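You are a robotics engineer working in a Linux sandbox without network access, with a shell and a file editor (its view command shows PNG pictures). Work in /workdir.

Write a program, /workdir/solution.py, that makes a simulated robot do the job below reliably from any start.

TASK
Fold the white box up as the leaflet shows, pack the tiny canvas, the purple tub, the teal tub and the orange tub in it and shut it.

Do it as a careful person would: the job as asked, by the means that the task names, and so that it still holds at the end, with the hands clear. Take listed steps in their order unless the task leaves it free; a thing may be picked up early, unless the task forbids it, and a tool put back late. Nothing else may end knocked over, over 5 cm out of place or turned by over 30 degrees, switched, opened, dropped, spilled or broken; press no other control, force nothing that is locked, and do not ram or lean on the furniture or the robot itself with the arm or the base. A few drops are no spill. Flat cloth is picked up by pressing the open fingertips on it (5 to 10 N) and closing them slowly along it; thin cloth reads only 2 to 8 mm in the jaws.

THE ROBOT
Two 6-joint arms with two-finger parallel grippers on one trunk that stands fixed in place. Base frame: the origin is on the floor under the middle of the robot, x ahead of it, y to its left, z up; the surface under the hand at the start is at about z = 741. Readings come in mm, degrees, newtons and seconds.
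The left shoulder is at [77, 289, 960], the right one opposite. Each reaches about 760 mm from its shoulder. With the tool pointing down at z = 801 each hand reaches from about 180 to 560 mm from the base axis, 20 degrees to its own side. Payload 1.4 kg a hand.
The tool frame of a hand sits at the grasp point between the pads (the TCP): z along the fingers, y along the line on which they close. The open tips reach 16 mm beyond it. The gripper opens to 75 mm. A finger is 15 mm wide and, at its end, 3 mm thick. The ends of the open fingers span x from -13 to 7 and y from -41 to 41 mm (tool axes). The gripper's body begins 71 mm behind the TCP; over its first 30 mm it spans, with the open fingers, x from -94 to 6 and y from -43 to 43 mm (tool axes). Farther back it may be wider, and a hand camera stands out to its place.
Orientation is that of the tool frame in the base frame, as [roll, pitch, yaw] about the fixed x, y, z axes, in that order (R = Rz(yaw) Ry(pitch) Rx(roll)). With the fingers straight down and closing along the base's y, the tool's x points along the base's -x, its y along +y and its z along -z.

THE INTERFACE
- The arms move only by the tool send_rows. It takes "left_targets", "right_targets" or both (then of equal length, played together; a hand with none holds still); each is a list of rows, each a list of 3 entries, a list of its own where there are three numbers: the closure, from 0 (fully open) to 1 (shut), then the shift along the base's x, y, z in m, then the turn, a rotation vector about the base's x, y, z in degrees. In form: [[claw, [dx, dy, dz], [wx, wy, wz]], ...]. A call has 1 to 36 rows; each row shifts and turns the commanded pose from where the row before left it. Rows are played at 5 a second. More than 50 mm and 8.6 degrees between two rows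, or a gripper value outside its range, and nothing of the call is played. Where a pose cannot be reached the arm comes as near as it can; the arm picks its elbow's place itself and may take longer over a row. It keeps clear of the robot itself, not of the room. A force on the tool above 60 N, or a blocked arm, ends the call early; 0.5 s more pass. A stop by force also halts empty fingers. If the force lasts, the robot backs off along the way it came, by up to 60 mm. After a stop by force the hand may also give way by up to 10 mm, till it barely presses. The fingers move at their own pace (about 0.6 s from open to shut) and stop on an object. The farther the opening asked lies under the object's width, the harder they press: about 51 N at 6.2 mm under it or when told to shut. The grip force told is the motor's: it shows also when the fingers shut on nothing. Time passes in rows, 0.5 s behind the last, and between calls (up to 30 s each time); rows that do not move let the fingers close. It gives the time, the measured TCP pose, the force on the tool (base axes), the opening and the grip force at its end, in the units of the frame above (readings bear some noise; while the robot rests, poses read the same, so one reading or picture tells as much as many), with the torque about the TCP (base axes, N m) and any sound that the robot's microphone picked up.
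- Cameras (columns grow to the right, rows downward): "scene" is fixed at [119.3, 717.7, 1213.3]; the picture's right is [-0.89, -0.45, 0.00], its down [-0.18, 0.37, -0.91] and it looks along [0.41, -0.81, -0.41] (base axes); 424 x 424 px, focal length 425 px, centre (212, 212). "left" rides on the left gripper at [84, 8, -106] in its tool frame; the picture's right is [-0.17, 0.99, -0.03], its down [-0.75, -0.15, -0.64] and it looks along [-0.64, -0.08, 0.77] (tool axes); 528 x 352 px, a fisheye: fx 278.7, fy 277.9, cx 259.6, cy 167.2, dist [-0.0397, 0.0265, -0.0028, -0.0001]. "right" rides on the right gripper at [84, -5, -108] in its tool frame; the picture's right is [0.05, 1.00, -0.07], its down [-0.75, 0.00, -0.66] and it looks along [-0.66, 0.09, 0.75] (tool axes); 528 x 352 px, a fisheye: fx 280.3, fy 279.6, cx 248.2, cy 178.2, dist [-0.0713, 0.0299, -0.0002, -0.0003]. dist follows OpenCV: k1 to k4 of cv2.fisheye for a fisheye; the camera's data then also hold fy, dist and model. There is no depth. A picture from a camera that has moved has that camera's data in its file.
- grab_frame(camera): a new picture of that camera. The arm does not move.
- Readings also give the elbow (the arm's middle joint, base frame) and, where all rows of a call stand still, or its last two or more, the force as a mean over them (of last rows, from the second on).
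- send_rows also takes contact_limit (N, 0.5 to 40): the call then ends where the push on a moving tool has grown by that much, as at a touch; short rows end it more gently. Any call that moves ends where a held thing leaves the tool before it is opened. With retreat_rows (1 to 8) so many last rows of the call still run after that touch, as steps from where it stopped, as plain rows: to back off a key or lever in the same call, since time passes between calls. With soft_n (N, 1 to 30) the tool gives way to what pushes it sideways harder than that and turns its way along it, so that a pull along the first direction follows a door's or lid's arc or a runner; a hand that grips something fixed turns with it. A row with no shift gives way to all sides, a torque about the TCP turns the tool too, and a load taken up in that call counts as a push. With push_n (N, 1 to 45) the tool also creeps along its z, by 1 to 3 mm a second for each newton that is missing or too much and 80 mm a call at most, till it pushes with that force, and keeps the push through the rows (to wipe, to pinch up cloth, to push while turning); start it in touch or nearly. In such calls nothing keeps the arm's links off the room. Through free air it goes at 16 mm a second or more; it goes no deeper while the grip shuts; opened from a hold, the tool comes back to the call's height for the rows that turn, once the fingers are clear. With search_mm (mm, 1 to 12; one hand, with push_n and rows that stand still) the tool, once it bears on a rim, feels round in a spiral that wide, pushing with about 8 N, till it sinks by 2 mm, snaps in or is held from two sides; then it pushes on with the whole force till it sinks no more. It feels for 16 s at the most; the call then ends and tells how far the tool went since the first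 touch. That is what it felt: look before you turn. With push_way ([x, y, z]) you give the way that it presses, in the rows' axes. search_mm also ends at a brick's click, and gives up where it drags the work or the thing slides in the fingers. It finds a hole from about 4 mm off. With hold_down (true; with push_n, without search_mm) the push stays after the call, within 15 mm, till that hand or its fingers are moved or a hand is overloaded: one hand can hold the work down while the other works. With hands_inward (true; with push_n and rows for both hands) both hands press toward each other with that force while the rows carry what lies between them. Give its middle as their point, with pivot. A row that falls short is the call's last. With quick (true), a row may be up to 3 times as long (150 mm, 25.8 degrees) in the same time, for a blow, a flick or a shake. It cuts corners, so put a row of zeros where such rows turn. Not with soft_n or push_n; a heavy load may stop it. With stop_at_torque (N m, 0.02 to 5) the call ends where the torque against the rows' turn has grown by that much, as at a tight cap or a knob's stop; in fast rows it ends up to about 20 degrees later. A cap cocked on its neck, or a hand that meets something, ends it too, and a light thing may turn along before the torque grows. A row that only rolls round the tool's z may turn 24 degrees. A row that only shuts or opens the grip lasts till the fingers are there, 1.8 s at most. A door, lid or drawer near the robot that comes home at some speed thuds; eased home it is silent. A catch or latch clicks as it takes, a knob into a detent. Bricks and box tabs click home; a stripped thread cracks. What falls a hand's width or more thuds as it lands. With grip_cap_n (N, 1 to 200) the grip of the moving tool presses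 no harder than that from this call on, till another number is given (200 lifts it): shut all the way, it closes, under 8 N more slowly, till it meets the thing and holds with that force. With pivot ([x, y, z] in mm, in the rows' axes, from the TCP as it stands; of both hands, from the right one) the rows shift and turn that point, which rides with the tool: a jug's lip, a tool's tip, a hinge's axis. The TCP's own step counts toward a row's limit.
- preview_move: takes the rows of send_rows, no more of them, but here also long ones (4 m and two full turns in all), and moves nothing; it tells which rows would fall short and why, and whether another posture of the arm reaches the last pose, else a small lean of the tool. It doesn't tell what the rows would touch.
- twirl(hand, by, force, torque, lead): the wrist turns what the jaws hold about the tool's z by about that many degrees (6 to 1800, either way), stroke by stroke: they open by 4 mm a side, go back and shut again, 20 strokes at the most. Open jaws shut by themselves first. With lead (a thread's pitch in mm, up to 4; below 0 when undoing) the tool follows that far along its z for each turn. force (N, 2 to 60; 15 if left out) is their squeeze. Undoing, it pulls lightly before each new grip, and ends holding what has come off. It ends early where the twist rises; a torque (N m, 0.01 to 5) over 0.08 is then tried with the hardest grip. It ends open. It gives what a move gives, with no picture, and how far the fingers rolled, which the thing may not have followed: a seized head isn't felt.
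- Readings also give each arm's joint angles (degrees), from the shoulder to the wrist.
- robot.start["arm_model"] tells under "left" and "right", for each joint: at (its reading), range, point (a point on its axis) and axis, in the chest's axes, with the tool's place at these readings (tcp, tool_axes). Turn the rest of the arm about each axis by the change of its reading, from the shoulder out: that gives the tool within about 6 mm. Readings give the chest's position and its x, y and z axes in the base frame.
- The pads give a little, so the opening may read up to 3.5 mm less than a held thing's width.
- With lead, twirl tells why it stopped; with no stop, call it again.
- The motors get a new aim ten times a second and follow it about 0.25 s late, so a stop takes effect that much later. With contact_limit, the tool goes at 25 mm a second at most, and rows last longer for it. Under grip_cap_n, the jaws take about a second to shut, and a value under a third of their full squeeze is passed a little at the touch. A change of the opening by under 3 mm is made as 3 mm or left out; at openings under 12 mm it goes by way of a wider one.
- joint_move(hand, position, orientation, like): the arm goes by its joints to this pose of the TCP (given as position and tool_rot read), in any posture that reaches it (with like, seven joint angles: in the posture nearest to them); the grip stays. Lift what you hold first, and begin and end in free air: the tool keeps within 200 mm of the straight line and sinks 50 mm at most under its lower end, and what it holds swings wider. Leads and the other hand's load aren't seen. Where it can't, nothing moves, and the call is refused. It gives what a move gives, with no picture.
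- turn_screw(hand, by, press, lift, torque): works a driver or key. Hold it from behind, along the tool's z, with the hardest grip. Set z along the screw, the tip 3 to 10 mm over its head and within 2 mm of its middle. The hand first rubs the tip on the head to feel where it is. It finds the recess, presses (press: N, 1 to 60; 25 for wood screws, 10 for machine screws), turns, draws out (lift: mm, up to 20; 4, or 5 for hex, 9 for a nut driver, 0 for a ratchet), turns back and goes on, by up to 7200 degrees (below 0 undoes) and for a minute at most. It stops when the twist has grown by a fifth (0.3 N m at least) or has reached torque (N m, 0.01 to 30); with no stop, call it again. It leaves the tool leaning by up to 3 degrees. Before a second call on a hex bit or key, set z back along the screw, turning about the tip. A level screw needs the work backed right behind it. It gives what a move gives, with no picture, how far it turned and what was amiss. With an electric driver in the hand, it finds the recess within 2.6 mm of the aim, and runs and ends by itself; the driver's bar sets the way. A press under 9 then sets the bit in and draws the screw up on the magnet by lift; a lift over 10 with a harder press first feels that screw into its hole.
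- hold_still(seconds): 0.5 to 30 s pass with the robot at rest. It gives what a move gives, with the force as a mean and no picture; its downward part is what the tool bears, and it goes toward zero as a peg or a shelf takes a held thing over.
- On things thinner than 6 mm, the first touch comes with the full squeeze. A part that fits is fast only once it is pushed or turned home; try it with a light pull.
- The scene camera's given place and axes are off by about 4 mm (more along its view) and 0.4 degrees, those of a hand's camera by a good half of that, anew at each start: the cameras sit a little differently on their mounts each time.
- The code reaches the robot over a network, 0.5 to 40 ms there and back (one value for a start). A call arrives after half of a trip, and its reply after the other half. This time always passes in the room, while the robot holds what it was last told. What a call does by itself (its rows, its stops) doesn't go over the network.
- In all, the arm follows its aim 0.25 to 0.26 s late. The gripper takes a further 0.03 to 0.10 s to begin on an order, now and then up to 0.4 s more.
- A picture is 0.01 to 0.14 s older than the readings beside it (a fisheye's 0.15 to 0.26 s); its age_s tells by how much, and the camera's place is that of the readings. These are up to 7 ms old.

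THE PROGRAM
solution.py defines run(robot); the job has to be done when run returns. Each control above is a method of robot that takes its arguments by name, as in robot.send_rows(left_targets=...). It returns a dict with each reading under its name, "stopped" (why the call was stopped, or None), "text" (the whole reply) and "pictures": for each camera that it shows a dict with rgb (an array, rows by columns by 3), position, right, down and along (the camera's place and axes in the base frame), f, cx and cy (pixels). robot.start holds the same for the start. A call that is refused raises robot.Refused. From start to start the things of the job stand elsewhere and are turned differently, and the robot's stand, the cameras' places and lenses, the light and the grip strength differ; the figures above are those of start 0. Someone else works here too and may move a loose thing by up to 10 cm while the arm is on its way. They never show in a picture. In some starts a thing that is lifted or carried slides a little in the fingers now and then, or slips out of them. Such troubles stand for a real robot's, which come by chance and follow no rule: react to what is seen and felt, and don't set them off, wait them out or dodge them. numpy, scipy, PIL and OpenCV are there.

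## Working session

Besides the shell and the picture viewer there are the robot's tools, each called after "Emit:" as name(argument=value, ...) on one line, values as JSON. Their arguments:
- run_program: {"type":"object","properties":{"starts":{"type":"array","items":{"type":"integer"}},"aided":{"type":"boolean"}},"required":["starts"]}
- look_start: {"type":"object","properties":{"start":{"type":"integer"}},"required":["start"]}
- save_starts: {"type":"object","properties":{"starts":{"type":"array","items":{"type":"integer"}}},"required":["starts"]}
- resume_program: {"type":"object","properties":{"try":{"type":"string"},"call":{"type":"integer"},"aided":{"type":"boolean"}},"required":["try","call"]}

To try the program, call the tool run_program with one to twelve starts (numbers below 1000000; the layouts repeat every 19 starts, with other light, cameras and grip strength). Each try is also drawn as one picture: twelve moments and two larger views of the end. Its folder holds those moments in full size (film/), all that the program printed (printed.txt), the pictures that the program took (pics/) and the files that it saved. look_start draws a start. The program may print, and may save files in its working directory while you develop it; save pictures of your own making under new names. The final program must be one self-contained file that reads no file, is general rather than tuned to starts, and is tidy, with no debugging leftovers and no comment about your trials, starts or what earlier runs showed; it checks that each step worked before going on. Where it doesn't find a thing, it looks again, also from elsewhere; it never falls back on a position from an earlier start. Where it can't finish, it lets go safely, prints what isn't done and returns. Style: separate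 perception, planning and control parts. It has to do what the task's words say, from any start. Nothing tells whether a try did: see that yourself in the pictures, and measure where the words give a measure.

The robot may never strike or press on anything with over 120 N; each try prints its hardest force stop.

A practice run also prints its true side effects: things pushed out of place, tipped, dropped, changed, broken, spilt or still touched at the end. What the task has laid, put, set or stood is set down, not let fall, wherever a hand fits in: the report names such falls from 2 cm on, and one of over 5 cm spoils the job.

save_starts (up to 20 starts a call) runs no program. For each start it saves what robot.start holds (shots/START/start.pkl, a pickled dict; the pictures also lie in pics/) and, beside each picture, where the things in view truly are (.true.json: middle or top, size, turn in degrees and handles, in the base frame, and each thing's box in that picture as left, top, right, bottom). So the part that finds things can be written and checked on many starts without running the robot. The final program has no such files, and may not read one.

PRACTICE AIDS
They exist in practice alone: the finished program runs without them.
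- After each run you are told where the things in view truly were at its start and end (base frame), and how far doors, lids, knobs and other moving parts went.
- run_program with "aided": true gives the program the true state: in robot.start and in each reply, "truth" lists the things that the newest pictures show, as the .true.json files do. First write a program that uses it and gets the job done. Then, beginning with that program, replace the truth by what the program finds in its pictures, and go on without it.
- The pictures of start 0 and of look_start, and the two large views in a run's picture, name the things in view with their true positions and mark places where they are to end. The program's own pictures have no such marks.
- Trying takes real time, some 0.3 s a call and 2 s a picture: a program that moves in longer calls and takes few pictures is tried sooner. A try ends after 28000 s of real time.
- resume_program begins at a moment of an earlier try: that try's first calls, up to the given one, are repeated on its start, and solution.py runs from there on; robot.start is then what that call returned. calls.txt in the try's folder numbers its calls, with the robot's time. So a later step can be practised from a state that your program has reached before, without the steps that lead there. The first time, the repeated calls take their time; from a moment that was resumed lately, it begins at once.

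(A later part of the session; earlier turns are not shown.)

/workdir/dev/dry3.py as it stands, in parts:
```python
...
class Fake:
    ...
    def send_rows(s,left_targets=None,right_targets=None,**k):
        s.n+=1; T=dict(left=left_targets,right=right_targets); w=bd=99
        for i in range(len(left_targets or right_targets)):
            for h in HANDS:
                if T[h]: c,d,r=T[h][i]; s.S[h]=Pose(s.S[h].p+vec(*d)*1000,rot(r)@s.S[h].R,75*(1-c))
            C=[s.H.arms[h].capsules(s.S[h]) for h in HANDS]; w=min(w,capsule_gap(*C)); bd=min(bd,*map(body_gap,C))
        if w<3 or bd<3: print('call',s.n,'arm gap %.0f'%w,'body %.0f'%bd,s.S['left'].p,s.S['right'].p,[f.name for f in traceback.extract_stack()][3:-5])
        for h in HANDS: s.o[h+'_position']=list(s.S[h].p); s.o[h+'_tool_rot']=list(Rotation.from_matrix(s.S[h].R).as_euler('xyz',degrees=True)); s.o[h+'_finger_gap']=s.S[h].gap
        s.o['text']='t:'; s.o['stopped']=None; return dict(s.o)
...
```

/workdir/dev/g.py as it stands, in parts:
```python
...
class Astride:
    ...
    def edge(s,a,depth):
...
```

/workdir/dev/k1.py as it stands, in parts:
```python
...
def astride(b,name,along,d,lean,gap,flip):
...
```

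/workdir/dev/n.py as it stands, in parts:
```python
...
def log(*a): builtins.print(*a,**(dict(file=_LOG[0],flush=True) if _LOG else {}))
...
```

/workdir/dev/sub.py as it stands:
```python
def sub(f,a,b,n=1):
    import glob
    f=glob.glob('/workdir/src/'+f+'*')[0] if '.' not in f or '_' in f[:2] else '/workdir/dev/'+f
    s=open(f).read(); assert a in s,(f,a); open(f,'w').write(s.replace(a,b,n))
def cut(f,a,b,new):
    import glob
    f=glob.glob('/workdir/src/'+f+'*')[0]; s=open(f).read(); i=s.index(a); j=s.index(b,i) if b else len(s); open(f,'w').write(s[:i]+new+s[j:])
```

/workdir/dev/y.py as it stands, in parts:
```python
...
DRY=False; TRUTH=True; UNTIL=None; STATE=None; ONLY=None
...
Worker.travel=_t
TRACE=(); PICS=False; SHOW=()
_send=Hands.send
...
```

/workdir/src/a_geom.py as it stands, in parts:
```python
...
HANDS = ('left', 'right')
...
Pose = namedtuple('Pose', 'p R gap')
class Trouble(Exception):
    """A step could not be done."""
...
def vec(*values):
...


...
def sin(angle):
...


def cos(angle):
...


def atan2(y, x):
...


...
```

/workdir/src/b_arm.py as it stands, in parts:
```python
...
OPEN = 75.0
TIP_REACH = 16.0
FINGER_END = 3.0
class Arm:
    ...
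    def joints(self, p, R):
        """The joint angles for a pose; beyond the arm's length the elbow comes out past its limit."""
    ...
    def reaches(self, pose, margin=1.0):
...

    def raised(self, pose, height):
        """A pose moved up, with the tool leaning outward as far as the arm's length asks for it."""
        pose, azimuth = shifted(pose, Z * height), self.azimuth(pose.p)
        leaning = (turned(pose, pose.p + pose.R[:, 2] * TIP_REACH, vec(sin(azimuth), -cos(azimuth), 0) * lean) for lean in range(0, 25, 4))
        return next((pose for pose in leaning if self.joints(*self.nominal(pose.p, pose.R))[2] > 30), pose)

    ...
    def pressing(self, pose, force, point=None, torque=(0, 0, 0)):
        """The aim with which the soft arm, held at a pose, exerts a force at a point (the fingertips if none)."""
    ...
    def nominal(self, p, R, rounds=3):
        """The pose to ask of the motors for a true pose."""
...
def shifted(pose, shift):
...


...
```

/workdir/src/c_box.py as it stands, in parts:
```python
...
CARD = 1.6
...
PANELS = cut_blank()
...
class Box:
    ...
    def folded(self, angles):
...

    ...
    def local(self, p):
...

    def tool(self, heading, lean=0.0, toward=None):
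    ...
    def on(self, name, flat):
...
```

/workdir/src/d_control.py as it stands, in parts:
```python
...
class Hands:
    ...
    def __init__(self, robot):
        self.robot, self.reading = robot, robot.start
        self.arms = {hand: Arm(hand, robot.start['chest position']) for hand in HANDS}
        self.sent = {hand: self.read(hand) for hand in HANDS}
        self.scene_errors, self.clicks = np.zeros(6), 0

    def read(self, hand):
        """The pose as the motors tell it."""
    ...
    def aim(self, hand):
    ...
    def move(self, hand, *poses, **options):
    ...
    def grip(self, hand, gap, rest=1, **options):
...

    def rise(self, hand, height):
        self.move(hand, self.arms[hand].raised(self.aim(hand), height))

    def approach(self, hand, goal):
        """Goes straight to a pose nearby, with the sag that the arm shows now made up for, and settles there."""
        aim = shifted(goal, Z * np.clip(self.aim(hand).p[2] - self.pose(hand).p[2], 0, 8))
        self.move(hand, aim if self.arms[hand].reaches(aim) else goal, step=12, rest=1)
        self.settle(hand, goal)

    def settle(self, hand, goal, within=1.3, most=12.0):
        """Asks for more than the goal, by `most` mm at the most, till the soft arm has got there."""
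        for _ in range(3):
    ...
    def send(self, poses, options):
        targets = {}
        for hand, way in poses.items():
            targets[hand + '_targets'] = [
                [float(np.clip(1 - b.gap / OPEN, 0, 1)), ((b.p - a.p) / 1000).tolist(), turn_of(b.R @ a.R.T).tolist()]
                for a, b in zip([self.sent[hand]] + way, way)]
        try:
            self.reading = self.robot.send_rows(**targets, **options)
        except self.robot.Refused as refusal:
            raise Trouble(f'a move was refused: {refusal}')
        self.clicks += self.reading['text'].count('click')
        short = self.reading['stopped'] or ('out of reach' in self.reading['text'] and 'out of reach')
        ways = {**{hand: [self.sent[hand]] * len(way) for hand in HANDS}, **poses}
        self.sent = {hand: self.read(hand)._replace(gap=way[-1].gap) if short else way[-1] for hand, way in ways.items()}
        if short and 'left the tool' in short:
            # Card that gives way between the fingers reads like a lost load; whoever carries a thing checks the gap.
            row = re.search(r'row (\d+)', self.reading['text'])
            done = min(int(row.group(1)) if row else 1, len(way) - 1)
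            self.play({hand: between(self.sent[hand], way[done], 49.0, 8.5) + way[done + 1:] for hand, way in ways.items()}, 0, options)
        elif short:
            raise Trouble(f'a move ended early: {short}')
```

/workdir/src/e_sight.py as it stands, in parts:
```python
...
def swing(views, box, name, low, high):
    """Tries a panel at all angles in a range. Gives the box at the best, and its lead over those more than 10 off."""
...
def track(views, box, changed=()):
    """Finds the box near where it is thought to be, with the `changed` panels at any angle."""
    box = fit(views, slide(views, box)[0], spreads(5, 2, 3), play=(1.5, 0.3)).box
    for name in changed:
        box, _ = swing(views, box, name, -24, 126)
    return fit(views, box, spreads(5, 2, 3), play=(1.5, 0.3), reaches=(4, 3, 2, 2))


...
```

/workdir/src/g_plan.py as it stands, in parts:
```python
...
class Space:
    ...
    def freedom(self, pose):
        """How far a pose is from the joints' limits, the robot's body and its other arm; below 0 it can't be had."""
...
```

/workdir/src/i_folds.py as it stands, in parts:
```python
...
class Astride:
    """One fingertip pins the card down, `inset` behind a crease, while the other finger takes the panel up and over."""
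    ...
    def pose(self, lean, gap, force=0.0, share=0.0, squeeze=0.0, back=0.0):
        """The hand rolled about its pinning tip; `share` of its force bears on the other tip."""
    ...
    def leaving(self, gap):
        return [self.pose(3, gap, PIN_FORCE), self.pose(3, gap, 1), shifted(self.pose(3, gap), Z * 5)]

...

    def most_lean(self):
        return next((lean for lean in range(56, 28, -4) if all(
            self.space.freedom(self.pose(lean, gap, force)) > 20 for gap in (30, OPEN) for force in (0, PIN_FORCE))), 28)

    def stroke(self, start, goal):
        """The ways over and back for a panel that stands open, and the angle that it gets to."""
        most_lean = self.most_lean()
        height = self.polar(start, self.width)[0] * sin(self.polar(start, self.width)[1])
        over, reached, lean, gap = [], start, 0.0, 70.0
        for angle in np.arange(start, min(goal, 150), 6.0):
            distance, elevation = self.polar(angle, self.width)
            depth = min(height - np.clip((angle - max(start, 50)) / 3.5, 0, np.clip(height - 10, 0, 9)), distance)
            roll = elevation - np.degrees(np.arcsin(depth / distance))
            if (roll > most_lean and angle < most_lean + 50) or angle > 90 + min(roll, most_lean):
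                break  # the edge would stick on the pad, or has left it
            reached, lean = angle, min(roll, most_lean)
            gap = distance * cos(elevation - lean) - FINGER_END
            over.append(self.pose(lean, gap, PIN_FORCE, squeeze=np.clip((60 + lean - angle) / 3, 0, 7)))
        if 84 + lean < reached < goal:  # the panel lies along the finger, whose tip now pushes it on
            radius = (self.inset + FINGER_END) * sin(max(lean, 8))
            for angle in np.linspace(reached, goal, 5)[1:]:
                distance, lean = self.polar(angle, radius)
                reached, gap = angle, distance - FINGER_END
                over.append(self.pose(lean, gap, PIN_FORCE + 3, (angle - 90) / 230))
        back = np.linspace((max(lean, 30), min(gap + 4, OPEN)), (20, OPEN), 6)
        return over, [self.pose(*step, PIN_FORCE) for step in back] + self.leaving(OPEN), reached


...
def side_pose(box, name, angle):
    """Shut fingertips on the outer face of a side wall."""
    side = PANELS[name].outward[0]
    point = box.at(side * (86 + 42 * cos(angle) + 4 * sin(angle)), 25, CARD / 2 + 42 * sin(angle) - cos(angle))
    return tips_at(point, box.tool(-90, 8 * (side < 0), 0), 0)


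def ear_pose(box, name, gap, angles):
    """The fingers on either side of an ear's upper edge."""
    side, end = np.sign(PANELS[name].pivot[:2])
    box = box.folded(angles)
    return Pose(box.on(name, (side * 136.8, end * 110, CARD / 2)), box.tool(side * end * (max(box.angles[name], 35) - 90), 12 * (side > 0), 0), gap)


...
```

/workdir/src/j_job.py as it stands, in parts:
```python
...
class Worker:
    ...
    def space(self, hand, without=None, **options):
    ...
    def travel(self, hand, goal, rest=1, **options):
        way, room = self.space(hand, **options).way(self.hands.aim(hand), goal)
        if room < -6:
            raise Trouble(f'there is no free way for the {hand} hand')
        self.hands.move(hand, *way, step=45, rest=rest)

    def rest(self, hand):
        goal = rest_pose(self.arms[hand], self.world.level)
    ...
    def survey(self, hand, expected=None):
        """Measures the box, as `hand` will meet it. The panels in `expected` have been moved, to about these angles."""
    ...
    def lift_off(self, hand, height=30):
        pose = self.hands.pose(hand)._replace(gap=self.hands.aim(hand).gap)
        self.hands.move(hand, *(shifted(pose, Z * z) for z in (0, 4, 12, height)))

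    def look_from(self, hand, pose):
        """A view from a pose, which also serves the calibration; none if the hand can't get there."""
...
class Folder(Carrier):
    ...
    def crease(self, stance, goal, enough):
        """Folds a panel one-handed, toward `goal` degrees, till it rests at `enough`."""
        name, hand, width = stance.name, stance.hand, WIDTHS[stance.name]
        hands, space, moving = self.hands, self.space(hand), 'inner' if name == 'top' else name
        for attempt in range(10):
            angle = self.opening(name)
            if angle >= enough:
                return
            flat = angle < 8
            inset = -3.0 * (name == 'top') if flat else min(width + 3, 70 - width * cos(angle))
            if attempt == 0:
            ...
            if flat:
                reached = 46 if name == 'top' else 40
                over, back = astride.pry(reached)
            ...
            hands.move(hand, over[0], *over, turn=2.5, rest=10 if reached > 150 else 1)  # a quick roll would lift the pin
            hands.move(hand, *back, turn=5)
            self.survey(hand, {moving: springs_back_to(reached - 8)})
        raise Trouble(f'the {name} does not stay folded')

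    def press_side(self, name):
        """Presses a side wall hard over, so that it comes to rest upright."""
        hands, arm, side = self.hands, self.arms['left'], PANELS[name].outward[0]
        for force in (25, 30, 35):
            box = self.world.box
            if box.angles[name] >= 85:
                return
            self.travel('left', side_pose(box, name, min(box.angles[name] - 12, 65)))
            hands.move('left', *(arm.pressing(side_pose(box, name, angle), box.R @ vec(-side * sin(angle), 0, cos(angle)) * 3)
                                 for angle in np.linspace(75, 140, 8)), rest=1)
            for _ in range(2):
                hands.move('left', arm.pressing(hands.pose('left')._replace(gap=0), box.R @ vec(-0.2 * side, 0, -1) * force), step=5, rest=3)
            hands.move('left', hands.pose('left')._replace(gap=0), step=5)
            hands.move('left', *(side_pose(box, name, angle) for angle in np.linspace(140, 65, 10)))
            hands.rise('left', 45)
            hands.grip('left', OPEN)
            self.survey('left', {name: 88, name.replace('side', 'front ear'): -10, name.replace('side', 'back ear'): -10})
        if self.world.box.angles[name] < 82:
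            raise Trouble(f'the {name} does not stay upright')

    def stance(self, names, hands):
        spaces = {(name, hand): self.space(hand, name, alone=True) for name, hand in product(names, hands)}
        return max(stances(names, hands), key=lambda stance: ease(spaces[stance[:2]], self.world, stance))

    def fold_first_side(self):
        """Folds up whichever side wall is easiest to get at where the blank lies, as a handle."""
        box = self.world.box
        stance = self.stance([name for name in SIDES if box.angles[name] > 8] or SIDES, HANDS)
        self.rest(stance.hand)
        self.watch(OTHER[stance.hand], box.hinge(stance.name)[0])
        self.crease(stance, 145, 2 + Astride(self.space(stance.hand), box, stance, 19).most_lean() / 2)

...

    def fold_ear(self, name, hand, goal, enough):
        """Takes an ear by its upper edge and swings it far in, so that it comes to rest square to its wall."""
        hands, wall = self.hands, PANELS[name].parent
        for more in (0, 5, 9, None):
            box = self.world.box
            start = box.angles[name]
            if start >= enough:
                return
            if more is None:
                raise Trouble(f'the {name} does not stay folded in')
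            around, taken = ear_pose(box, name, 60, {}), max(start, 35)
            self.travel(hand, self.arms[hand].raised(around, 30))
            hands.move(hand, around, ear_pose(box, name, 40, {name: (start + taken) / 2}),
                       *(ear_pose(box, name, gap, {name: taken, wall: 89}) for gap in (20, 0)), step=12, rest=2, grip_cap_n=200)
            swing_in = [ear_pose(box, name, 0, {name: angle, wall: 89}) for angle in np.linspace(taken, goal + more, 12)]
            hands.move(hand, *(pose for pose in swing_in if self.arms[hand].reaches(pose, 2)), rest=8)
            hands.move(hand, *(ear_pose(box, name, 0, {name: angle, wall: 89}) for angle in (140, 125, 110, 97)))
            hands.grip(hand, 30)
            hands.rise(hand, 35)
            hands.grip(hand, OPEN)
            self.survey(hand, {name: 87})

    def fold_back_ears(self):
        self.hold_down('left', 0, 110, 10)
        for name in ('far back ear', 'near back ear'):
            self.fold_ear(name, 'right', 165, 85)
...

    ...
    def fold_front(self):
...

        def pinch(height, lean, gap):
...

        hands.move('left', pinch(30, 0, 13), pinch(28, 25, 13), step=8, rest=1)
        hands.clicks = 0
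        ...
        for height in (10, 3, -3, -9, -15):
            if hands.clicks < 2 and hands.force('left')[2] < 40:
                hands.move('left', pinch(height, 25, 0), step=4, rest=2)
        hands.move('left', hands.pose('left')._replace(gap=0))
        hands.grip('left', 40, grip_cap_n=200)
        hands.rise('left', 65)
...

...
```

```bash
cd /workdir/dev && python3 - <<'E'
from sub import *
# control
sub('d',"self.scene_errors, self.clicks = np.zeros(6), 0","self.scene_errors, self.clicks, self.unsure = np.zeros(6), 0, set()")
sub('d','''    def rise(self, hand, height):
        self.move(hand, self.arms[hand].raised(self.aim(hand), height))
''','''    def rise(self, hand, height):
        self.move(hand, self.arms[hand].raised(self.aim(hand), height))
        self.hang_free(hand)

    def hang_free(self, hand):
        """A stop leaves the motors' aim in doubt; in free air it is what they read."""
        if hand in self.unsure:
            self.grip(hand, self.sent[hand].gap)
            self.sent[hand] = self.read(hand)._replace(gap=self.sent[hand].gap)
            self.unsure.remove(hand)
''')
sub('d',"        if short and 'left the tool' in short:","        self.unsure.update(HANDS if short else ())\n        if short and 'left the tool' in short:")
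sub('d',"way[done], 49.0, 8.5)","way[done], 12.0, 2.5)")
sub('j',"self.hands.move(hand, *way, step=45, rest=rest)\n","self.hands.move(hand, *way, step=45, rest=rest)\n        self.hands.hang_free(hand)\n")
sub('j',"for z in (0, 4, 12, height)))\n","for z in (0, 4, 12, height)))\n        self.hands.hang_free(hand)\n")
sub('j',"            hands.move(hand, *back, turn=5)\n","            hands.move(hand, *back, turn=5)\n            hands.hang_free(hand)\n")
sub('i',"shifted(self.pose(3, gap), Z * 5)]","shifted(self.pose(3, gap), Z * 11)]")
sub('i',"(60 + lean - angle) / 3, 0, 7)","(60 + lean - angle) / 4, 0, 5)")
sub('i','''    def most_lean(self):
        return next((lean for lean in range(56, 28, -4) if all(
            self.space.freedom(self.pose(lean, gap, force)) > 20 for gap in (30, OPEN) for''','''    def most_lean(self, gaps=(30, OPEN)):
        return next((lean for lean in range(56, 28, -4) if all(
            self.space.freedom(self.pose(lean, gap, force)) > 20 for gap in gaps for''')
sub('j',"reached = 46 if name == 'top' else 40","reached = 36 if name == 'top' else max(astride.most_lean([width]), 40)")
sub('j',"self.crease(stance, 145, 2 + Astride(self.space(stance.hand), box, stance, 19).most_lean() / 2)","self.crease(stance, 145, 7 + Astride(self.space(stance.hand), box, stance, 19).most_lean() / 3)")
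sub('i','''def ear_pose(box, name, gap, angles):
    """The fingers on either side of an ear's upper edge."""
    side, end = np.sign(PANELS[name].pivot[:2])
    box = box.folded(angles)
    return Pose(box.on(name, (side * 136.8, end * 110, CARD / 2)), box.tool(side * end * (max(box.angles[name], 35) - 90), 12 * (side > 0), 0), gap)
''','''def side_angle(box, pose):
    """How far a side wall is folded under shut fingertips."""
    x, _, z = box.local(pose.p + pose.R[:, 2] * TIP_REACH)
    return atan2(z - CARD, abs(x) + FINGER_END - 86)


def ear_pose(box, name, gap, angles, least=0.0):
    """The fingers on either side of an ear's upper edge, turned as if it stood at `least` degrees or more."""
    side, end = np.sign(PANELS[name].pivot[:2])
    box = box.folded(angles)
    R = box.tool(side * end * (max(box.angles[name], least) - 90), 12 * (side > 0), 0)
    return Pose(box.on(name, (side * 136.8, end * 110, CARD / 2)), R, gap)
''')
cut('j',"    def press_side","    def stance",'''    def press_side(self, name):
        """Presses a side wall so far over that it comes to rest upright; any farther, and its ears are bent back."""
        hands, arm, side = self.hands, self.arms['left'], PANELS[name].outward[0]
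        for goal in (159, 162, 165, 168):
            box = self.world.box
            if box.angles[name] >= 85:
                return

            def pushing(angle, force):
                return arm.pressing(side_pose(box, name, angle), box.R @ vec(-side * sin(angle), 0, cos(angle)) * 3 - Z * force)

            outside = shifted(side_pose(box, name, 50), box.R[:, 0] * side * 12)
            self.travel('left', shifted(outside, Z * 35))
            hands.approach('left', outside)
            hands.move('left', *(pushing(angle, 0) for angle in np.linspace(65, goal, 10)), rest=1)
            force = 0.0
            while force < 30 and (missing := goal - side_angle(box, hands.pose('left')) + max(force - 12, 0) / 3) > 1:
                force += np.clip(missing / 2, 1.5, 5)
                hands.move('left', pushing(goal, force), rest=1)
            hands.grip('left', 0, rest=8)
            hands.move('left', *(side_pose(box, name, angle) for angle in np.linspace(goal, 65, 11)), step=8)
            hands.rise('left', 45)
            hands.grip('left', OPEN)
            self.survey('left', {name: 88, name.replace('side', 'front ear'): -10, name.replace('side', 'back ear'): -10})
        if self.world.box.angles[name] < 82:
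            raise Trouble(f'the {name} does not stay upright')

''')
cut('j',"    def fold_ear","    def fold_back_ears",'''    def fold_ear(self, name, hand, goal, enough):
        """Takes an ear by its upper edge and swings it far in, so that it comes to rest square to its wall."""
        hands, arm, wall = self.hands, self.arms[hand], PANELS[name].parent
        for more in (0, 5, 9, 9, None):
            box = self.world.box
            start = box.angles[name]
            if start >= enough:
                return
            if more is None:
                raise Trouble(f'the {name} does not stay folded in')
            angles = [angle for angle in np.linspace(start, goal + more, 30) if arm.reaches(ear_pose(box, name, 0, {name: angle}, angle), 2)]
            around = ear_pose(box, name, 50, {}, angles[0])
            self.travel(hand, arm.raised(around, 30))
            hands.approach(hand, around)
            hands.grip(hand, 0, rest=3, grip_cap_n=200)
            held = 0.2 < hands.read(hand).gap < 6
            if held:
                hands.move(hand, *(ear_pose(box, name, 0, {name: angle, wall: 89}, angle) for angle in angles[::-2][::-1]), rest=8)
                hands.move(hand, *(ear_pose(box, name, 0, {name: angle, wall: 89}) for angle in np.linspace(angles[-1], 97, 5)))
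            hands.grip(hand, 30)
            hands.rise(hand, 35)
            hands.grip(hand, OPEN)
            self.survey(hand, {name: 87 if held else start})

''')
sub('j',"if hands.clicks < 2 and hands.force('left')[2] < 40:","if hands.clicks < 2 and hands.force('left')[2] < 40:")
sub('j',"        hands.move('left', hands.pose('left')._replace(gap=0))\n        hands.grip('left', 40, grip_cap_n=200)","        hands.move('left', pinch(26, 25, 0), step=8)\n        hands.grip('left', 40, grip_cap_n=200)")
sub('e',"swing(views, box, name, -24, 126)","swing(views, box, name, -50 if 'ear' in name else -6, 126)")
E
python3 -V; ./mk y.py; grep -n "fold_front" ../runs/061_start4/trace.txt | tail -3 | awk '{print $NF}'
```

```text
Python 3.13.15
q27,69,0,54,88,86,11
q27,69,0,54,88,86,11
q27,70,0,54,89,86,11
```

```bash
cd /workdir/dev && python3 - <<'E'
from sub import *
cut('j',"        hands.move('left', pinch(30, 0, 13)","        hands.grip('left', 40",'''        lean = next((lean for lean in (25, 22, 19) if self.arms['left'].reaches(pinch(28, lean, 13), 3)), 16)
        hands.move('left', pinch(30, 0, 13), pinch(28, lean, 13), step=8, rest=1)
        hands.clicks = 0
        hands.grip('left', 0, rest=5, grip_cap_n=7)
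        for height in (10, 3, -3, -9, -15):
            if hands.clicks < 2 and hands.force('left')[2] < 40:
                hands.move('left', pinch(height, lean, 0), step=4, rest=2)
        hands.move('left', pinch(28, lean, 0), step=8)
''')
sub('y.py',"TRACE=();","""_ps=side_angle
def side_angle(b,p):
    a=_ps(b,p) if not DRY else 180; log(f'  @{a:.0f}'); return a
TRACE=();""")
sub('dry3.py',"s.o[h+'_finger_gap']=s.S[h].gap","s.o[h+'_finger_gap']=max(s.S[h].gap,1)")
E
./dr | sed -E 's/\| (purp|teal|tiny|oran|\*|@)[^|]*//g'
```

```text
0 | calls | 106 | work 395,65,741 box 419,14,741 | ERR #106 k0 Trouble('the left hand cannot reach [523.  90. 825.]') fold_sides:1672 press_side:1638 _t:1945 travel:1353 move:428 move_both:432 motor_poses:478
1 | calls | 321 | work 370,65,750 box 263,86,750 | END #321 t0 real 18
2 | calls | 300 | work 385,65,749 box 409,265,749 | END #300 t0 real 14
4 | calls | 324 | work 380,65,741 box 393,187,741 | END #324 t0 real 15
5 | calls | 314 | work 380,65,733 box 395,99,733 | END #314 t0 real 13
7 | calls | 325 | work 380,65,742 box 257,-149,742 | END #325 t0 real 16
9 | calls | 97 | work 395,65,745 box 419,12,745 | ERR #97 k0 Trouble('the left hand cannot reach [523.  90. 829.]') fold_sides:1672 press_side:1638 _t:1945 travel:1353 move:428 move_both:432 motor_poses:478
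10 | calls | 104 | work 395,65,733 box 406,57,733 | ERR #104 k0 Trouble('the left hand cannot reach [523.  90. 817.]') fold_sides:1672 press_side:1638 _t:1945 travel:1353 move:428 move_both:432 motor_poses:478
13 | calls | 329 | work 380,65,737 box 336,-132,737 | END #329 t0 real 18
15 | calls | 118 | work 395,65,743 box 472,23,743 | ERR #118 k0 Trouble('the left hand cannot reach [523.  90. 827.]') fold_sides:1672 press_side:1638 _t:1945 travel:1353 move:428 move_both:432 motor_poses:478
16 | calls | 59 | work 370,65,743 box 272,103,743 | from 375,103,774 joint,other,body,obst 51,278,142,3 46,275,142,21 40,273,146,50 34,274,156,80 | to 398,83,802 joint,other,body,obst 4,279,194,13 -1,282,197,38 -7,277,196,67 -14,273,189,97 | ERR #59 k0 Trouble('there is no free way for the left hand') draw_box:1557 _t:1945 travel:1352
17 | calls | 317 | work 380,65,737 box 394,122,737 | END #317 t0 real 13
```

```bash
cd /workdir/dev && python3 - <<'E'
from sub import *
sub('b',"if self.joints(*self.nominal(pose.p, pose.R))[2] > 30), pose)","if self.reaches(pose, 2.7)), pose)")
sub('i',"box.tool(-90, 8 * (side < 0), 0), 0)","box.tool(-90, 8, 0), 0)")
sub('j',"self.travel('left', shifted(outside, Z * 35))\n            hands.approach('left', outside)\n            hands.move('left', *(pushing","self.travel('left', arm.raised(outside, 35))\n            hands.approach('left', outside)\n            hands.move('left', *(pushing")
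E
./mk y.py; python3 dry3.py "[0,16]" | sed -E 's/\| (purp|teal|tiny|oran|\*|@)[^|]*//g'
```

```text
0 | calls | 322 | work 395,65,741 box 419,14,741 | END #322 t0 real 14
16 | calls | 328 | work 370,65,743 box 272,103,743 | END #328 t0 real 20
```

Emit:
run_program(starts=[0,2,4,11], aided=true)

```text
start 0: the program ran to its end; ended at 971 s after 597 calls; force stops 0; side effects: none; picture: runs/064_start0/film.png
truly, at the start (base frame, mm): white box middle [419.0, 14.0, 742.0], turned -178.0 degrees; tiny canvas middle [610.0, 36.0, 750.0], turned 74.0 degrees; white box inside top [419.0, 13.0, 743.0], turned -178.0 degrees; purple tub middle [638.0, -117.0, 756.0], turned -65.0 degrees; teal tub middle [730.0, 181.0, 756.0], turned -159.0 degrees; orange tub middle [679.0, -1.0, 756.0], turned 34.0 degrees; white box right back ear middle [310.0, -94.0, 742.0], turned to 0.0 degrees (shut 90.0, open 0.0); white box right lid wing middle [322.0, -200.0, 742.0], turned to 0.0 degrees (shut 90.0, open 0.0); white box back wall middle [422.0, -92.0, 742.0], turned to -0.0 degrees (shut 90.0, open 0.0); white box right side middle [307.0, 11.0, 742.0], turned to -0.0 degrees (shut 90.0, open 0.0); white box right front ear middle [304.0, 117.0, 742.0], turned to -0.0 degrees (shut 90.0, open 0.0); white box lid middle [424.0, -194.0, 742.0], turned to 0.0 degrees (shut 90.0, open 0.0); white box front wall middle [416.0, 120.0, 742.0], turned to -0.0 degrees (shut 90.0, open 0.0); white box wall top middle [415.0, 148.0, 742.0], turned to -0.0 degrees (shut 90.0, open 0.0); white box inner wall middle [414.0, 176.0, 742.0], turned to -0.0 degrees (shut 90.0, open 0.0); white box left back ear middle [533.0, -88.0, 742.0], turned to 0.0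 degrees (shut 90.0, open 0.0)
truly, at the end (base frame, mm): white box middle [389.0, 103.0, 742.0], turned -174.0 degrees; tiny canvas middle [428.0, 101.0, 752.0], turned 28.0 degrees; white box inside top [390.0, 102.0, 743.0], turned -174.0 degrees; purple tub middle [419.0, 149.0, 758.0], turned -53.0 degrees; teal tub middle [358.0, 129.0, 758.0], turned 164.0 degrees; orange tub middle [348.0, 84.0, 758.0], turned 74.0 degrees; white box wall top middle [382.0, 180.0, 794.0], turned to 84.9 degrees (shut 90.0, open 0.0); white box front wall middle [381.0, 182.0, 768.0], turned to 89.5 degrees (shut 90.0, open 0.0); white box inner wall middle [382.0, 177.0, 769.0], turned to 94.3 degrees (shut 90.0, open 0.0); white box left side middle [476.0, 111.0, 768.0], turned to 88.9 degrees (shut 90.0, open 0.0); white box right side middle [303.0, 94.0, 768.0], turned to 89.0 degrees (shut 90.0, open 0.0); white box right back ear middle [320.0, 43.0, 768.0], turned to 155.0 degrees (shut 90.0, open 0.0); white box left back ear middle [456.0, 34.0, 768.0], turned to 94.4 degrees (shut 90.0, open 0.0); white box back wall middle [400.0, -2.0, 748.0], turned to 13.3 degrees (shut 90.0, open 0.0); white box right lid wing middle [319.0, -20.0, 835.0], turned to 89.5 degrees (shut 90.0, open 0.0); white box lid middle [403.0, -32.0, 830.0], turned to 73.0 degrees (shut 90.0, open 0.0)
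truly, parts that move: white box right back ear turns from 90 (shut) to 0 (open) degrees: 0 at the start, -58.7 to 172 on the way, 155 at the end; white box right lid wing turns from 90 (shut) to 0 (open) degrees: 0 at the start, 0 to 160.5 on the way, 89.5 at the end; white box back wall turns from 90 (shut) to 0 (open) degrees: -0 at the start, -10.9 to 41.3 on the way, 13.3 at the end; white box right side turns from 90 (shut) to 0 (open) degrees: -0 at the start, -0 to 160.3 on the way, 89 at the end; white box right front ear turns from 90 (shut) to 0 (open) degrees: -0 at the start, -58.2 to 158.1 on the way, 89.6 at the end; white box lid turns from 90 (shut) to 0 (open) degrees: 0 at the start, -0.1 to 124.8 on the way, 73 at the end; white box front wall turns from 90 (shut) to 0 (open) degrees: -0 at the start, -8 to 90.5 on the way, 89.5 at the end; white box wall top turns from 90 (shut) to 0 (open) degrees: -0 at the start, -0 to 89.1 on the way, 84.9 at the end

start 2: the program ran to its end; ended at 285 s after 172 calls; force stops 0; side effects: the hand isn't clear of kit box; picture: runs/064_start2/film.png
truly, at the start (base frame, mm): white box middle [409.0, 265.0, 750.0], turned -171.0 degrees; tiny canvas middle [602.0, -67.0, 758.0], turned -103.0 degrees; white box inside top [409.0, 264.0, 751.0], turned -171.0 degrees; purple tub middle [611.0, 159.0, 765.0], turned -58.0 degrees; teal tub middle [610.0, 218.0, 765.0], turned -6.0 degrees; orange tub middle [647.0, 41.0, 765.0], turned 143.0 degrees; white box right side middle [298.0, 248.0, 750.0], turned to -0.0 degrees (shut 90.0, open 0.0); white box right front ear middle [282.0, 353.0, 750.0], turned to -0.0 degrees (shut 90.0, open 0.0); white box right back ear middle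 [314.0, 144.0, 750.0], turned to 0.0 degrees (shut 90.0, open 0.0); white box right lid wing middle [338.0, 40.0, 750.0], turned to 0.0 degrees (shut 90.0, open 0.0); white box front wall middle [393.0, 369.0, 750.0], turned to -0.0 degrees (shut 90.0, open 0.0); white box wall top middle [389.0, 397.0, 750.0], turned to -0.0 degrees (shut 90.0, open 0.0); white box back wall middle [424.0, 160.0, 750.0], turned to -0.0 degrees (shut 90.0, open 0.0); white box lid flap middle [454.0, -37.0, 750.0], turned to 0.0 degrees (shut 90.0, open 0.0); white box inner wall middle [384.0, 425.0, 750.0], turned to -0.0 degrees (shut 90.0, open 0.0); white box lid middle [440.0, 59.0, 750.0], turned to 0.0 degrees (shut 90.0, open 0.0)
truly, at the end (base frame, mm): 
truly, parts that move: white box right side turns from 90 (shut) to 0 (open) degrees: -0 at the start, -0 to -0 on the way, -0 at the end; white box right front ear turns from 90 (shut) to 0 (open) degrees: -0 at the start, -0 to -0 on the way, -0 at the end; white box right back ear turns from 90 (shut) to 0 (open) degrees: 0 at the start, 0 to 0 on the way, 0 at the end; white box right lid wing turns from 90 (shut) to 0 (open) degrees: 0 at the start, 0 to 0 on the way, 0 at the end; white box front wall turns from 90 (shut) to 0 (open) degrees: -0 at the start, -0 to -0 on the way, -0 at the end; white box wall top turns from 90 (shut) to 0 (open) degrees: -0 at the start, -0 to -0 on the way, -0 at the end; white box back wall turns from 90 (shut) to 0 (open) degrees: -0 at the start, -0 to -0 on the way, -0 at the end; white box lid flap turns from 90 (shut) to 0 (open) degrees: 0 at the start, 0 to 0 on the way, 0 at the end

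start 4: the program ran to its end; ended at 1079 s after 671 calls; force stops 0; side effects: none; picture: runs/064_start4/film.png
truly, at the start (base frame, mm): white box middle [393.0, 187.0, 742.0], turned -146.0 degrees; tiny canvas middle [573.0, -70.0, 751.0], turned -168.0 degrees; white box inside top [393.0, 186.0, 743.0], turned -146.0 degrees; purple tub middle [585.0, 173.0, 756.0], turned -88.0 degrees; teal tub middle [567.0, -187.0, 755.0], turned 27.0 degrees; orange tub middle [576.0, 95.0, 757.0], turned 100.0 degrees; white box right side middle [300.0, 124.0, 742.0], turned to -0.0 degrees (shut 90.0, open 0.0); white box front wall middle [333.0, 274.0, 742.0], turned to -0.0 degrees (shut 90.0, open 0.0); white box right front ear middle [240.0, 212.0, 742.0], turned to -0.0 degrees (shut 90.0, open 0.0); white box back wall middle [452.0, 100.0, 742.0], turned to -0.0 degrees (shut 90.0, open 0.0); white box wall top middle [317.0, 298.0, 742.0], turned to -0.0 degrees (shut 90.0, open 0.0); white box right back ear middle [360.0, 37.0, 742.0], turned to 0.0 degrees (shut 90.0, open 0.0); white box inner wall middle [301.0, 321.0, 742.0], turned to -0.0 degrees (shut 90.0, open 0.0); white box left side middle [485.0, 250.0, 742.0], turned to -0.0 degrees (shut 90.0, open 0.0); white box left front ear middle [425.0, 338.0, 742.0], turned to 0.0 degrees (shut 90.0, open 0.0); white box left back ear middle [544.0, 163.0, 742.0], turned to -0.0 degrees (shut 90.0, open 0.0)
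truly, at the end (base frame, mm): white box middle [356.0, 140.0, 742.0], turned -172.0 degrees; tiny canvas middle [382.0, 132.0, 751.0], turned -151.0 degrees; purple tub middle [378.0, 182.0, 757.0], turned -116.0 degrees; teal tub middle [317.0, 166.0, 757.0], turned -20.0 degrees; orange tub middle [292.0, 129.0, 757.0], turned -21.0 degrees; white box wall top middle [345.0, 217.0, 794.0], turned to 83.7 degrees (shut 90.0, open 0.0); white box inner wall middle [345.0, 214.0, 769.0], turned to 95.4 degrees (shut 90.0, open 0.0); white box front wall middle [345.0, 219.0, 768.0], turned to 89.5 degrees (shut 90.0, open 0.0); white box lid flap middle [352.0, 165.0, 812.0], turned to 58.3 degrees (shut 90.0, open 0.0); white box left side middle [442.0, 152.0, 768.0], turned to 88.5 degrees (shut 90.0, open 0.0); white box right side middle [270.0, 129.0, 768.0], turned to 89.1 degrees (shut 90.0, open 0.0); white box lid middle [364.0, 79.0, 789.0], turned to 138.4 degrees (shut 90.0, open 0.0); white box right lid wing middle [299.0, 78.0, 782.0], turned to 151.5 degrees (shut 90.0, open 0.0); white box left back ear middle [444.0, 102.0, 767.0], turned to 172.0 degrees (shut 90.0, open 0.0); white box right back ear middle [281.0, 80.0, 767.0], turned to 172.0 degrees (shut 90.0, open 0.0); white box left lid wing middle [452.0, 85.0, 808.0], turned to -74.9 degrees (shut 90.0, open 0.0)
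truly, parts that move: white box right side turns from 90 (shut) to 0 (open) degrees: -0 at the start, -0 to 163.3 on the way, 89.1 at the end; white box front wall turns from 90 (shut) to 0 (open) degrees: -0 at the start, -1.9 to 90.5 on the way, 89.5 at the end; white box right front ear turns from 90 (shut) to 0 (open) degrees: -0 at the start, -68.5 to 157.7 on the way, 89.6 at the end; white box back wall turns from 90 (shut) to 0 (open) degrees: -0 at the start, -14 to 25.5 on the way, 14.9 at the end; white box wall top turns from 90 (shut) to 0 (open) degrees: -0 at the start, -0 to 88.5 on the way, 83.7 at the end; white box right back ear turns from 90 (shut) to 0 (open) degrees: 0 at the start, -69.2 to 172 on the way, 172 at the end; white box inner wall turns from 90 (shut) to 0 (open) degrees: -0 at the start, -0 to 136.2 on the way, 95.4 at the end; white box left side turns from 90 (shut) to 0 (open) degrees: -0 at the start, -0 to 163.7 on the way, 88.5 at the end

start 11: the program ran to its end; ended at 999 s after 619 calls; force stops 0; side effects: none; picture: runs/064_start11/film.png
truly, at the start (base frame, mm): white box middle [379.0, 136.0, 748.0], turned -178.0 degrees; tiny canvas middle [520.0, -329.0, 756.0], turned -7.0 degrees; white box inside top [380.0, 135.0, 749.0], turned -178.0 degrees; purple tub middle [561.0, 151.0, 763.0], turned 79.0 degrees; teal tub middle [564.0, -135.0, 763.0], turned 59.0 degrees; orange tub middle [572.0, 44.0, 763.0], turned -57.0 degrees; white box right side middle [267.0, 133.0, 748.0], turned to -0.0 degrees (shut 90.0, open 0.0); white box right back ear middle [271.0, 28.0, 748.0], turned to 0.0 degrees (shut 90.0, open 0.0); white box back wall middle [382.0, 30.0, 748.0],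 turned to -0.0 degrees (shut 90.0, open 0.0); white box right front ear middle [265.0, 239.0, 748.0], turned to -0.0 degrees (shut 90.0, open 0.0); white box front wall middle [376.0, 242.0, 748.0], turned to -0.0 degrees (shut 90.0, open 0.0); white box right lid wing middle [283.0, -78.0, 748.0], turned to 0.0 degrees (shut 90.0, open 0.0); white box lid flap middle [388.0, -170.0, 748.0], turned to 0.0 degrees (shut 90.0, open 0.0); white box wall top middle [376.0, 270.0, 748.0], turned to -0.0 degrees (shut 90.0, open 0.0); white box lid middle [385.0, -72.0, 748.0], turned to 0.0 degrees (shut 90.0, open 0.0); white box left side middle [492.0, 139.0, 748.0], turned to -0.0 degrees (shut 90.0, open 0.0)
truly, at the end (base frame, mm): white box wall top middle [385.0, 165.0, 800.0], turned to 85.2 degrees (shut 90.0, open 0.0); white box front wall middle [385.0, 167.0, 774.0], turned to 89.5 degrees (shut 90.0, open 0.0); white box lid flap middle [385.0, 160.0, 779.0], turned to 91.0 degrees (shut 90.0, open 0.0); white box lid middle [380.0, 84.0, 801.0], turned to 89.2 degrees (shut 90.0, open 0.0); white box right lid wing middle [298.0, 93.0, 780.0], turned to 90.0 degrees (shut 90.0, open 0.0); white box right side middle [294.0, 93.0, 774.0], turned to 89.6 degrees (shut 90.0, open 0.0); white box left lid wing middle [482.0, 82.0, 805.0], turned to -12.6 degrees (shut 90.0, open 0.0); white box back wall middle [375.0, 8.0, 774.0], turned to 90.4 degrees (shut 90.0, open 0.0)
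truly, parts that move: white box right side turns from 90 (shut) to 0 (open) degrees: -0 at the start, -0 to 160.3 on the way, 89.6 at the end; white box right back ear turns from 90 (shut) to 0 (open) degrees: 0 at the start, -49.7 to 163.5 on the way, 90.1 at the end; white box back wall turns from 90 (shut) to 0 (open) degrees: -0 at the start, -4.7 to 90.5 on the way, 90.4 at the end; white box right front ear turns from 90 (shut) to 0 (open) degrees: -0 at the start, -49.2 to 158.2 on the way, 89.6 at the end; white box front wall turns from 90 (shut) to 0 (open) degrees: -0 at the start, -1.8 to 90.5 on the way, 89.5 at the end; white box right lid wing turns from 90 (shut) to 0 (open) degrees: 0 at the start, 0 to 158.9 on the way, 90 at the end; white box lid flap turns from 90 (shut) to 0 (open) degrees: 0 at the start, 0 to 112.6 on the way, 91 at the end; white box wall top turns from 90 (shut) to 0 (open) degrees: -0 at the start, -0 to 88.8 on the way, 85.2 at the end
```

```bash
cd /workdir/dev && ./L | grep -v "^look\|^make\|^calib"
```

```text
== 0
fold_first_side #112 t192 | * fs l -45 24 56 | s29 418,15/2 e-2,-2 | s32 417,15/2 e-1,-2 fs=15 | s35 415,15/2 e-1,-1 fs=48 
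draw_box #137 t235 | s38 394,61/2 e-1,0 fs=49 
fold_sides #180 t317 | * ns l 0 24 44 | s53 394,61/2 e1,-2 | s56 394,61/2 e0,-3 ns=18 | s59 396,61/2 e1,-1 ns=38 | s62 397,61/2 e1,-1 ns=76 | * fs l -45 0 56 | s65 397,61/2 e1,-1 | s68 397,61/2 e1,-1 fs=72 | @145 | @150 | @156 | @163 | s71 397,61/2 e0,-1 fs=95 ffe=-38 fbe=-39 | @154 | @158 | s74 397,61/2 e1,-1 ns=91 nfe=-29 nbe=-29 
fold_back_ears #257 t443 | s77 397,61/2 e1,1 fbe=99 | s80 394,59/1 e0,1 nbe=90 
fold_front_ears #287 t503 | * top l -35 0 48 | s83 394,59/1 e0,1 | s86 394,59/1 e0,1 inner=12(-10) LOST | s89 392,61/4 e-1,1 ffe=85 | s92 392,61/4 e-1,1 nfe=87 
fold_front #331 t572 | s95 391,61/4 e0,0 | #359 ['heard: click, click'] | s98 392,61/4 e-1,1 front=90 inner=179(+6) 
fold_lid_flaps #367 t621 | * nw r -16 12 40 | s101 392,61/4 e-1,-2 | s104 392,61/4 e0,-3 nw=16 | s107 392,61/4 e0,-1 nw=36 | s110 392,61/4 e0,-4 nw=90 | * fw r 16 0 56 | s113 392,61/4 e0,1 | s116 392,61/4 e2,0 fw=20 | s119 392,61/4 e1,0 fw=88 | * flap r 0 0 56 | s122 392,61/4 e-1,-1 | s125 392,61/4 e0,0 flap=1(+13) | s128 392,62/4 e0,0 flap=19(+8) | s131 392,62/4 e-1,1 flap=54 
raise_back #450 t754 | s134 392,60/4 e-1,0 inner=180(-7) back=-3(+3) lid=18 flap=54 | s137 392,60/4 e-2,4 back=10(+16) lid=33(-23) flap=54(+9) 
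pack #481 t803 | s140 392,60/4 e2,1 inner=179(-9) | tiny r24 625,-267>421,34 c2 off -1,0,0 e1,2 | purp r24 601,-137>423,95 c2 off 1,1,0 e0,0 | teal l24 613,190>359,91 c2 off 1,0,0 e2,1 | oran l12 565,259>351,30 c1 off 4,2,0 e-2,0
shut #558 t919 | s151 392,60/4 e-1,-6 | s154 392,70/5 e0,-10 back=40(-30) lid=110(-78) flap=54 fw=40(+31) nbe=169(-79) nw=103(-13) LOST | s157 388,104/6 e4,-33 back=13(+26) lid=73(+38) flap=57(-3) fbe=94(-8) fw=-9(+49) nbe=155(+14) nw=90(+13) LOST
ERR #594 k157 Trouble('the lid does not stay shut') shut:1836
== 2
fold_first_side #77 t150 | * ns l 0 0 44 | s29 399,262/8 e-1,0 | s32 399,262/8 e0,0 ns=-0(+15) | s35 399,262/8 e2,-1 ns=-0(+29) | s38 399,262/8 e3,-1 ns=-0(+37) | s41 399,262/8 e6,-4 ns=-0(+34) | s44 399,262/8 e5,-3 ns=-0(+35) | s47 399,262/8 e3,-4 ns=-0(+37) | s50 399,262/8 e5,-4 ns=-0(+35) | s53 399,262/8 e4,-5 ns=-0(+35) | s56 399,262/8 e4,-6 ns=-0(+35) | s59 399,262/8 e4,-6 ns=-0(+35) 
ERR #169 k59 Trouble('the near side does not stay folded') fold_first_side:1663 _cr2:1941 crease:1624
== 4
fold_first_side #113 t208 | * fs l -45 0 56 | s34 396,184/34 e0,2 | s37 396,183/34 e1,2 fs=10 | s40 387,174/36 e0,2 fs=33 
draw_box #136 t246 | s43 382,67/2 e-7,-1 fs=49 
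fold_sides #179 t324 | * ns l 0 12 36 | s58 381,68/2 e0,-2 | s61 380,67/2 e0,-2 ns=15 | s64 380,67/2 e1,-2 flap=0(-8) ns=31 | s67 380,67/2 e0,-2 ns=40 | s70 380,67/2 e0,-2 flap=0(-7) ns=71 | * fs l -45 0 56 | s73 380,67/2 e-1,0 | s76 380,67/2 e1,0 fs=72 | @148 | @153 | @159 | s79 380,67/2 e-1,0 fs=93 ffe=-35 fbe=-36 | @149 | @153 | @157 | @161 | s82 380,67/2 e-1,0 ns=94 nfe=-35 nbe=-35 
fold_back_ears #263 t452 | s85 380,67/2 e0,1 fbe=87 | s88 378,64/2 e0,0 nbe=90 
fold_front_ears #292 t506 | * top l -35 0 48 | s91 377,64/2 e0,1 | s94 377,64/2 e0,1 inner=12 | s97 370,66/4 e0,0 ffe=86 | s100 369,67/5 e0,1 nfe=86 
fold_front #334 t572 | s103 369,67/5 e0,1 | #362 ['heard: click, click'] | s106 369,66/5 e0,0 front=90 inner=179 
fold_lid_flaps #372 t619 | * nw r -16 12 44 | s109 369,66/5 e-1,0 | s112 369,65/5 e-1,-1 nw=0 | s115 368,65/5 e0,0 nw=16 | s118 368,65/5 e0,-5 inner=179(+6) nw=46 | s121 368,65/5 e0,-3 nw=92 | * fw r 16 0 56 | s124 368,65/5 e1,0 | s127 367,65/4 e1,-1 inner=179(+6) fw=3(+17) | s130 367,65/4 e1,1 inner=179(+6) fw=20 | s133 366,65/4 e1,0 fw=90 | * flap r 0 0 56 | s136 366,65/4 e0,-1 | s139 366,65/4 e0,-2 flap=7(+10) fw=71(+6) | s142 366,65/4 e0,-1 flap=23(+4) | s145 366,65/4 e1,-1 flap=56 
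raise_back #471 t775 | s148 366,63/4 e0,-1 back=-3(+5) lid=18(-3) flap=56 | s151 362,76/5 e-1,1 back=-3(+19) lid=25(-19) 
pack #501 t824 | s154 362,75/5 e0,1 inner=179(-10) | tiny r0 540,-339>390,49 c0 off -3,-2,0 e3,0 | purp l24 599,211>391,111 c2 off -3,7,0 e5,-6 | teal r0 576,-244>327,105 c0 off 0,0,0 e0,1 | oran r0 444,-389>320,45 c0 off 168,-184,-2 e1,-4 | oran r0 489,-143>320,45 c3 off -1,-4,0 e3,5
shut #633 t1027 | s179 365,78/3 e-1,0 | s182 362,96/5 e0,2 back=14 lid=122 flap=57 fw=53(+24) nbe=147(-57) nw=122(-28) | s185 358,137/8 e4,-39 back=15 lid=138(-16) flap=58 fbe=172(-88) fw=-75(+128) nbe=172(-25) nw=152(-30) LOST
ERR #668 k185 Trouble('the lid does not stay shut') shut:1836
== 11
fold_first_side #129 t213 | * fs l 0 0 56 | s32 375,137/2 e0,-3 | s35 376,138/2 e0,-3 fs=27 
draw_box #143 t237 | s38 377,69/1 e-1,-2 fs=49 
fold_sides #186 t317 | * ns l 45 12 44 | s53 376,69/1 e-1,0 | s56 376,69/1 e0,-1 ns=16 | s59 396,65/-2 e0,0 ns=16 | s62 398,64/-2 e0,1 ns=34 | s65 398,64/-3 e0,1 ns=73 | * fs l 0 12 56 | s68 398,64/-3 e0,-1 | s71 399,64/-3 e2,0 fs=73 | @143 | @147 | @150 | @156 | @158 | @161 | s74 399,64/-3 e-3,-2 fs=94(-4) ffe=-24 fbe=-24 | @147 | @151 | @153 | @155 | @157 | @159 | s77 399,65/-3 e0,0 ns=93 nfe=-23 nbe=-24 
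fold_back_ears #280 t460 | s80 393,65/-7 e1,2 fbe=86 | s83 386,65/-9 e0,2 nbe=90 
fold_front_ears #309 t516 | * top l -35 0 56 | s86 386,65/-9 e1,2 | s89 387,65/-9 e0,1 inner=11 | s92 379,68/-3 e-1,0 ffe=84 | s95 377,69/-2 e0,1 nfe=87 
fold_front #352 t584 | s98 376,71/-2 e-1,0 | #381 ['heard: click, click'] | s101 376,67/-2 e-1,-1 front=90 inner=179 
fold_lid_flaps #391 t640 | * nw r -16 12 48 | s104 376,67/-2 e-1,-1 inner=179(-6) | s107 373,67/-2 e0,-1 nw=27 | s110 371,68/-2 e-1,-2 nw=90 | * fw r 16 0 56 | s113 371,68/-2 e0,2 inner=179(-9) | s116 371,67/-2 e1,0 inner=179(-9) fw=29 | s119 372,67/-2 e-1,0 inner=179(-8) ffe=90(-7) fw=90(-3) | * flap r 0 0 52 | s122 372,67/-2 e0,-1 inner=179(-8) | s125 377,75/-5 e-1,0 inner=179(-7) flap=10(+6) fw=72(+6) | s128 377,79/-5 e0,1 inner=179(-7) flap=39 | s131 377,78/-5 e-1,1 flap=56 
raise_back #466 t762 | s134 377,80/-5 e0,-1 back=0(+3) lid=15 flap=57 | s137 377,80/-5 e-2,0 back=20(+10) lid=20(-14) 
pack #496 t811 | s140 377,80/-5 e-1,2 inner=179(+8) | tiny r0 515,-363>399,50 c0 off -2,-1,0 e2,2 | purp l0 568,227>411,110 c0 off 1,-1,0 e-1,-1 | teal r24 589,-136>347,116 c2 off 2,0,0 e2,3 | oran l24 588,103>329,58 c2 off -4,1,0 e6,-3
shut #582 t945 | s151 374,78/-4 e0,1 inner=179(-7) | s154 374,78/-4 e0,2 inner=179(-7) back=89(-3) lid=53(+3) flap=57(-21) | s157 374,78/-4 e1,11 inner=179(+12) back=90 lid=89 flap=91(-22) fw=-13(+84) 
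END #619 t999 real 1092
```

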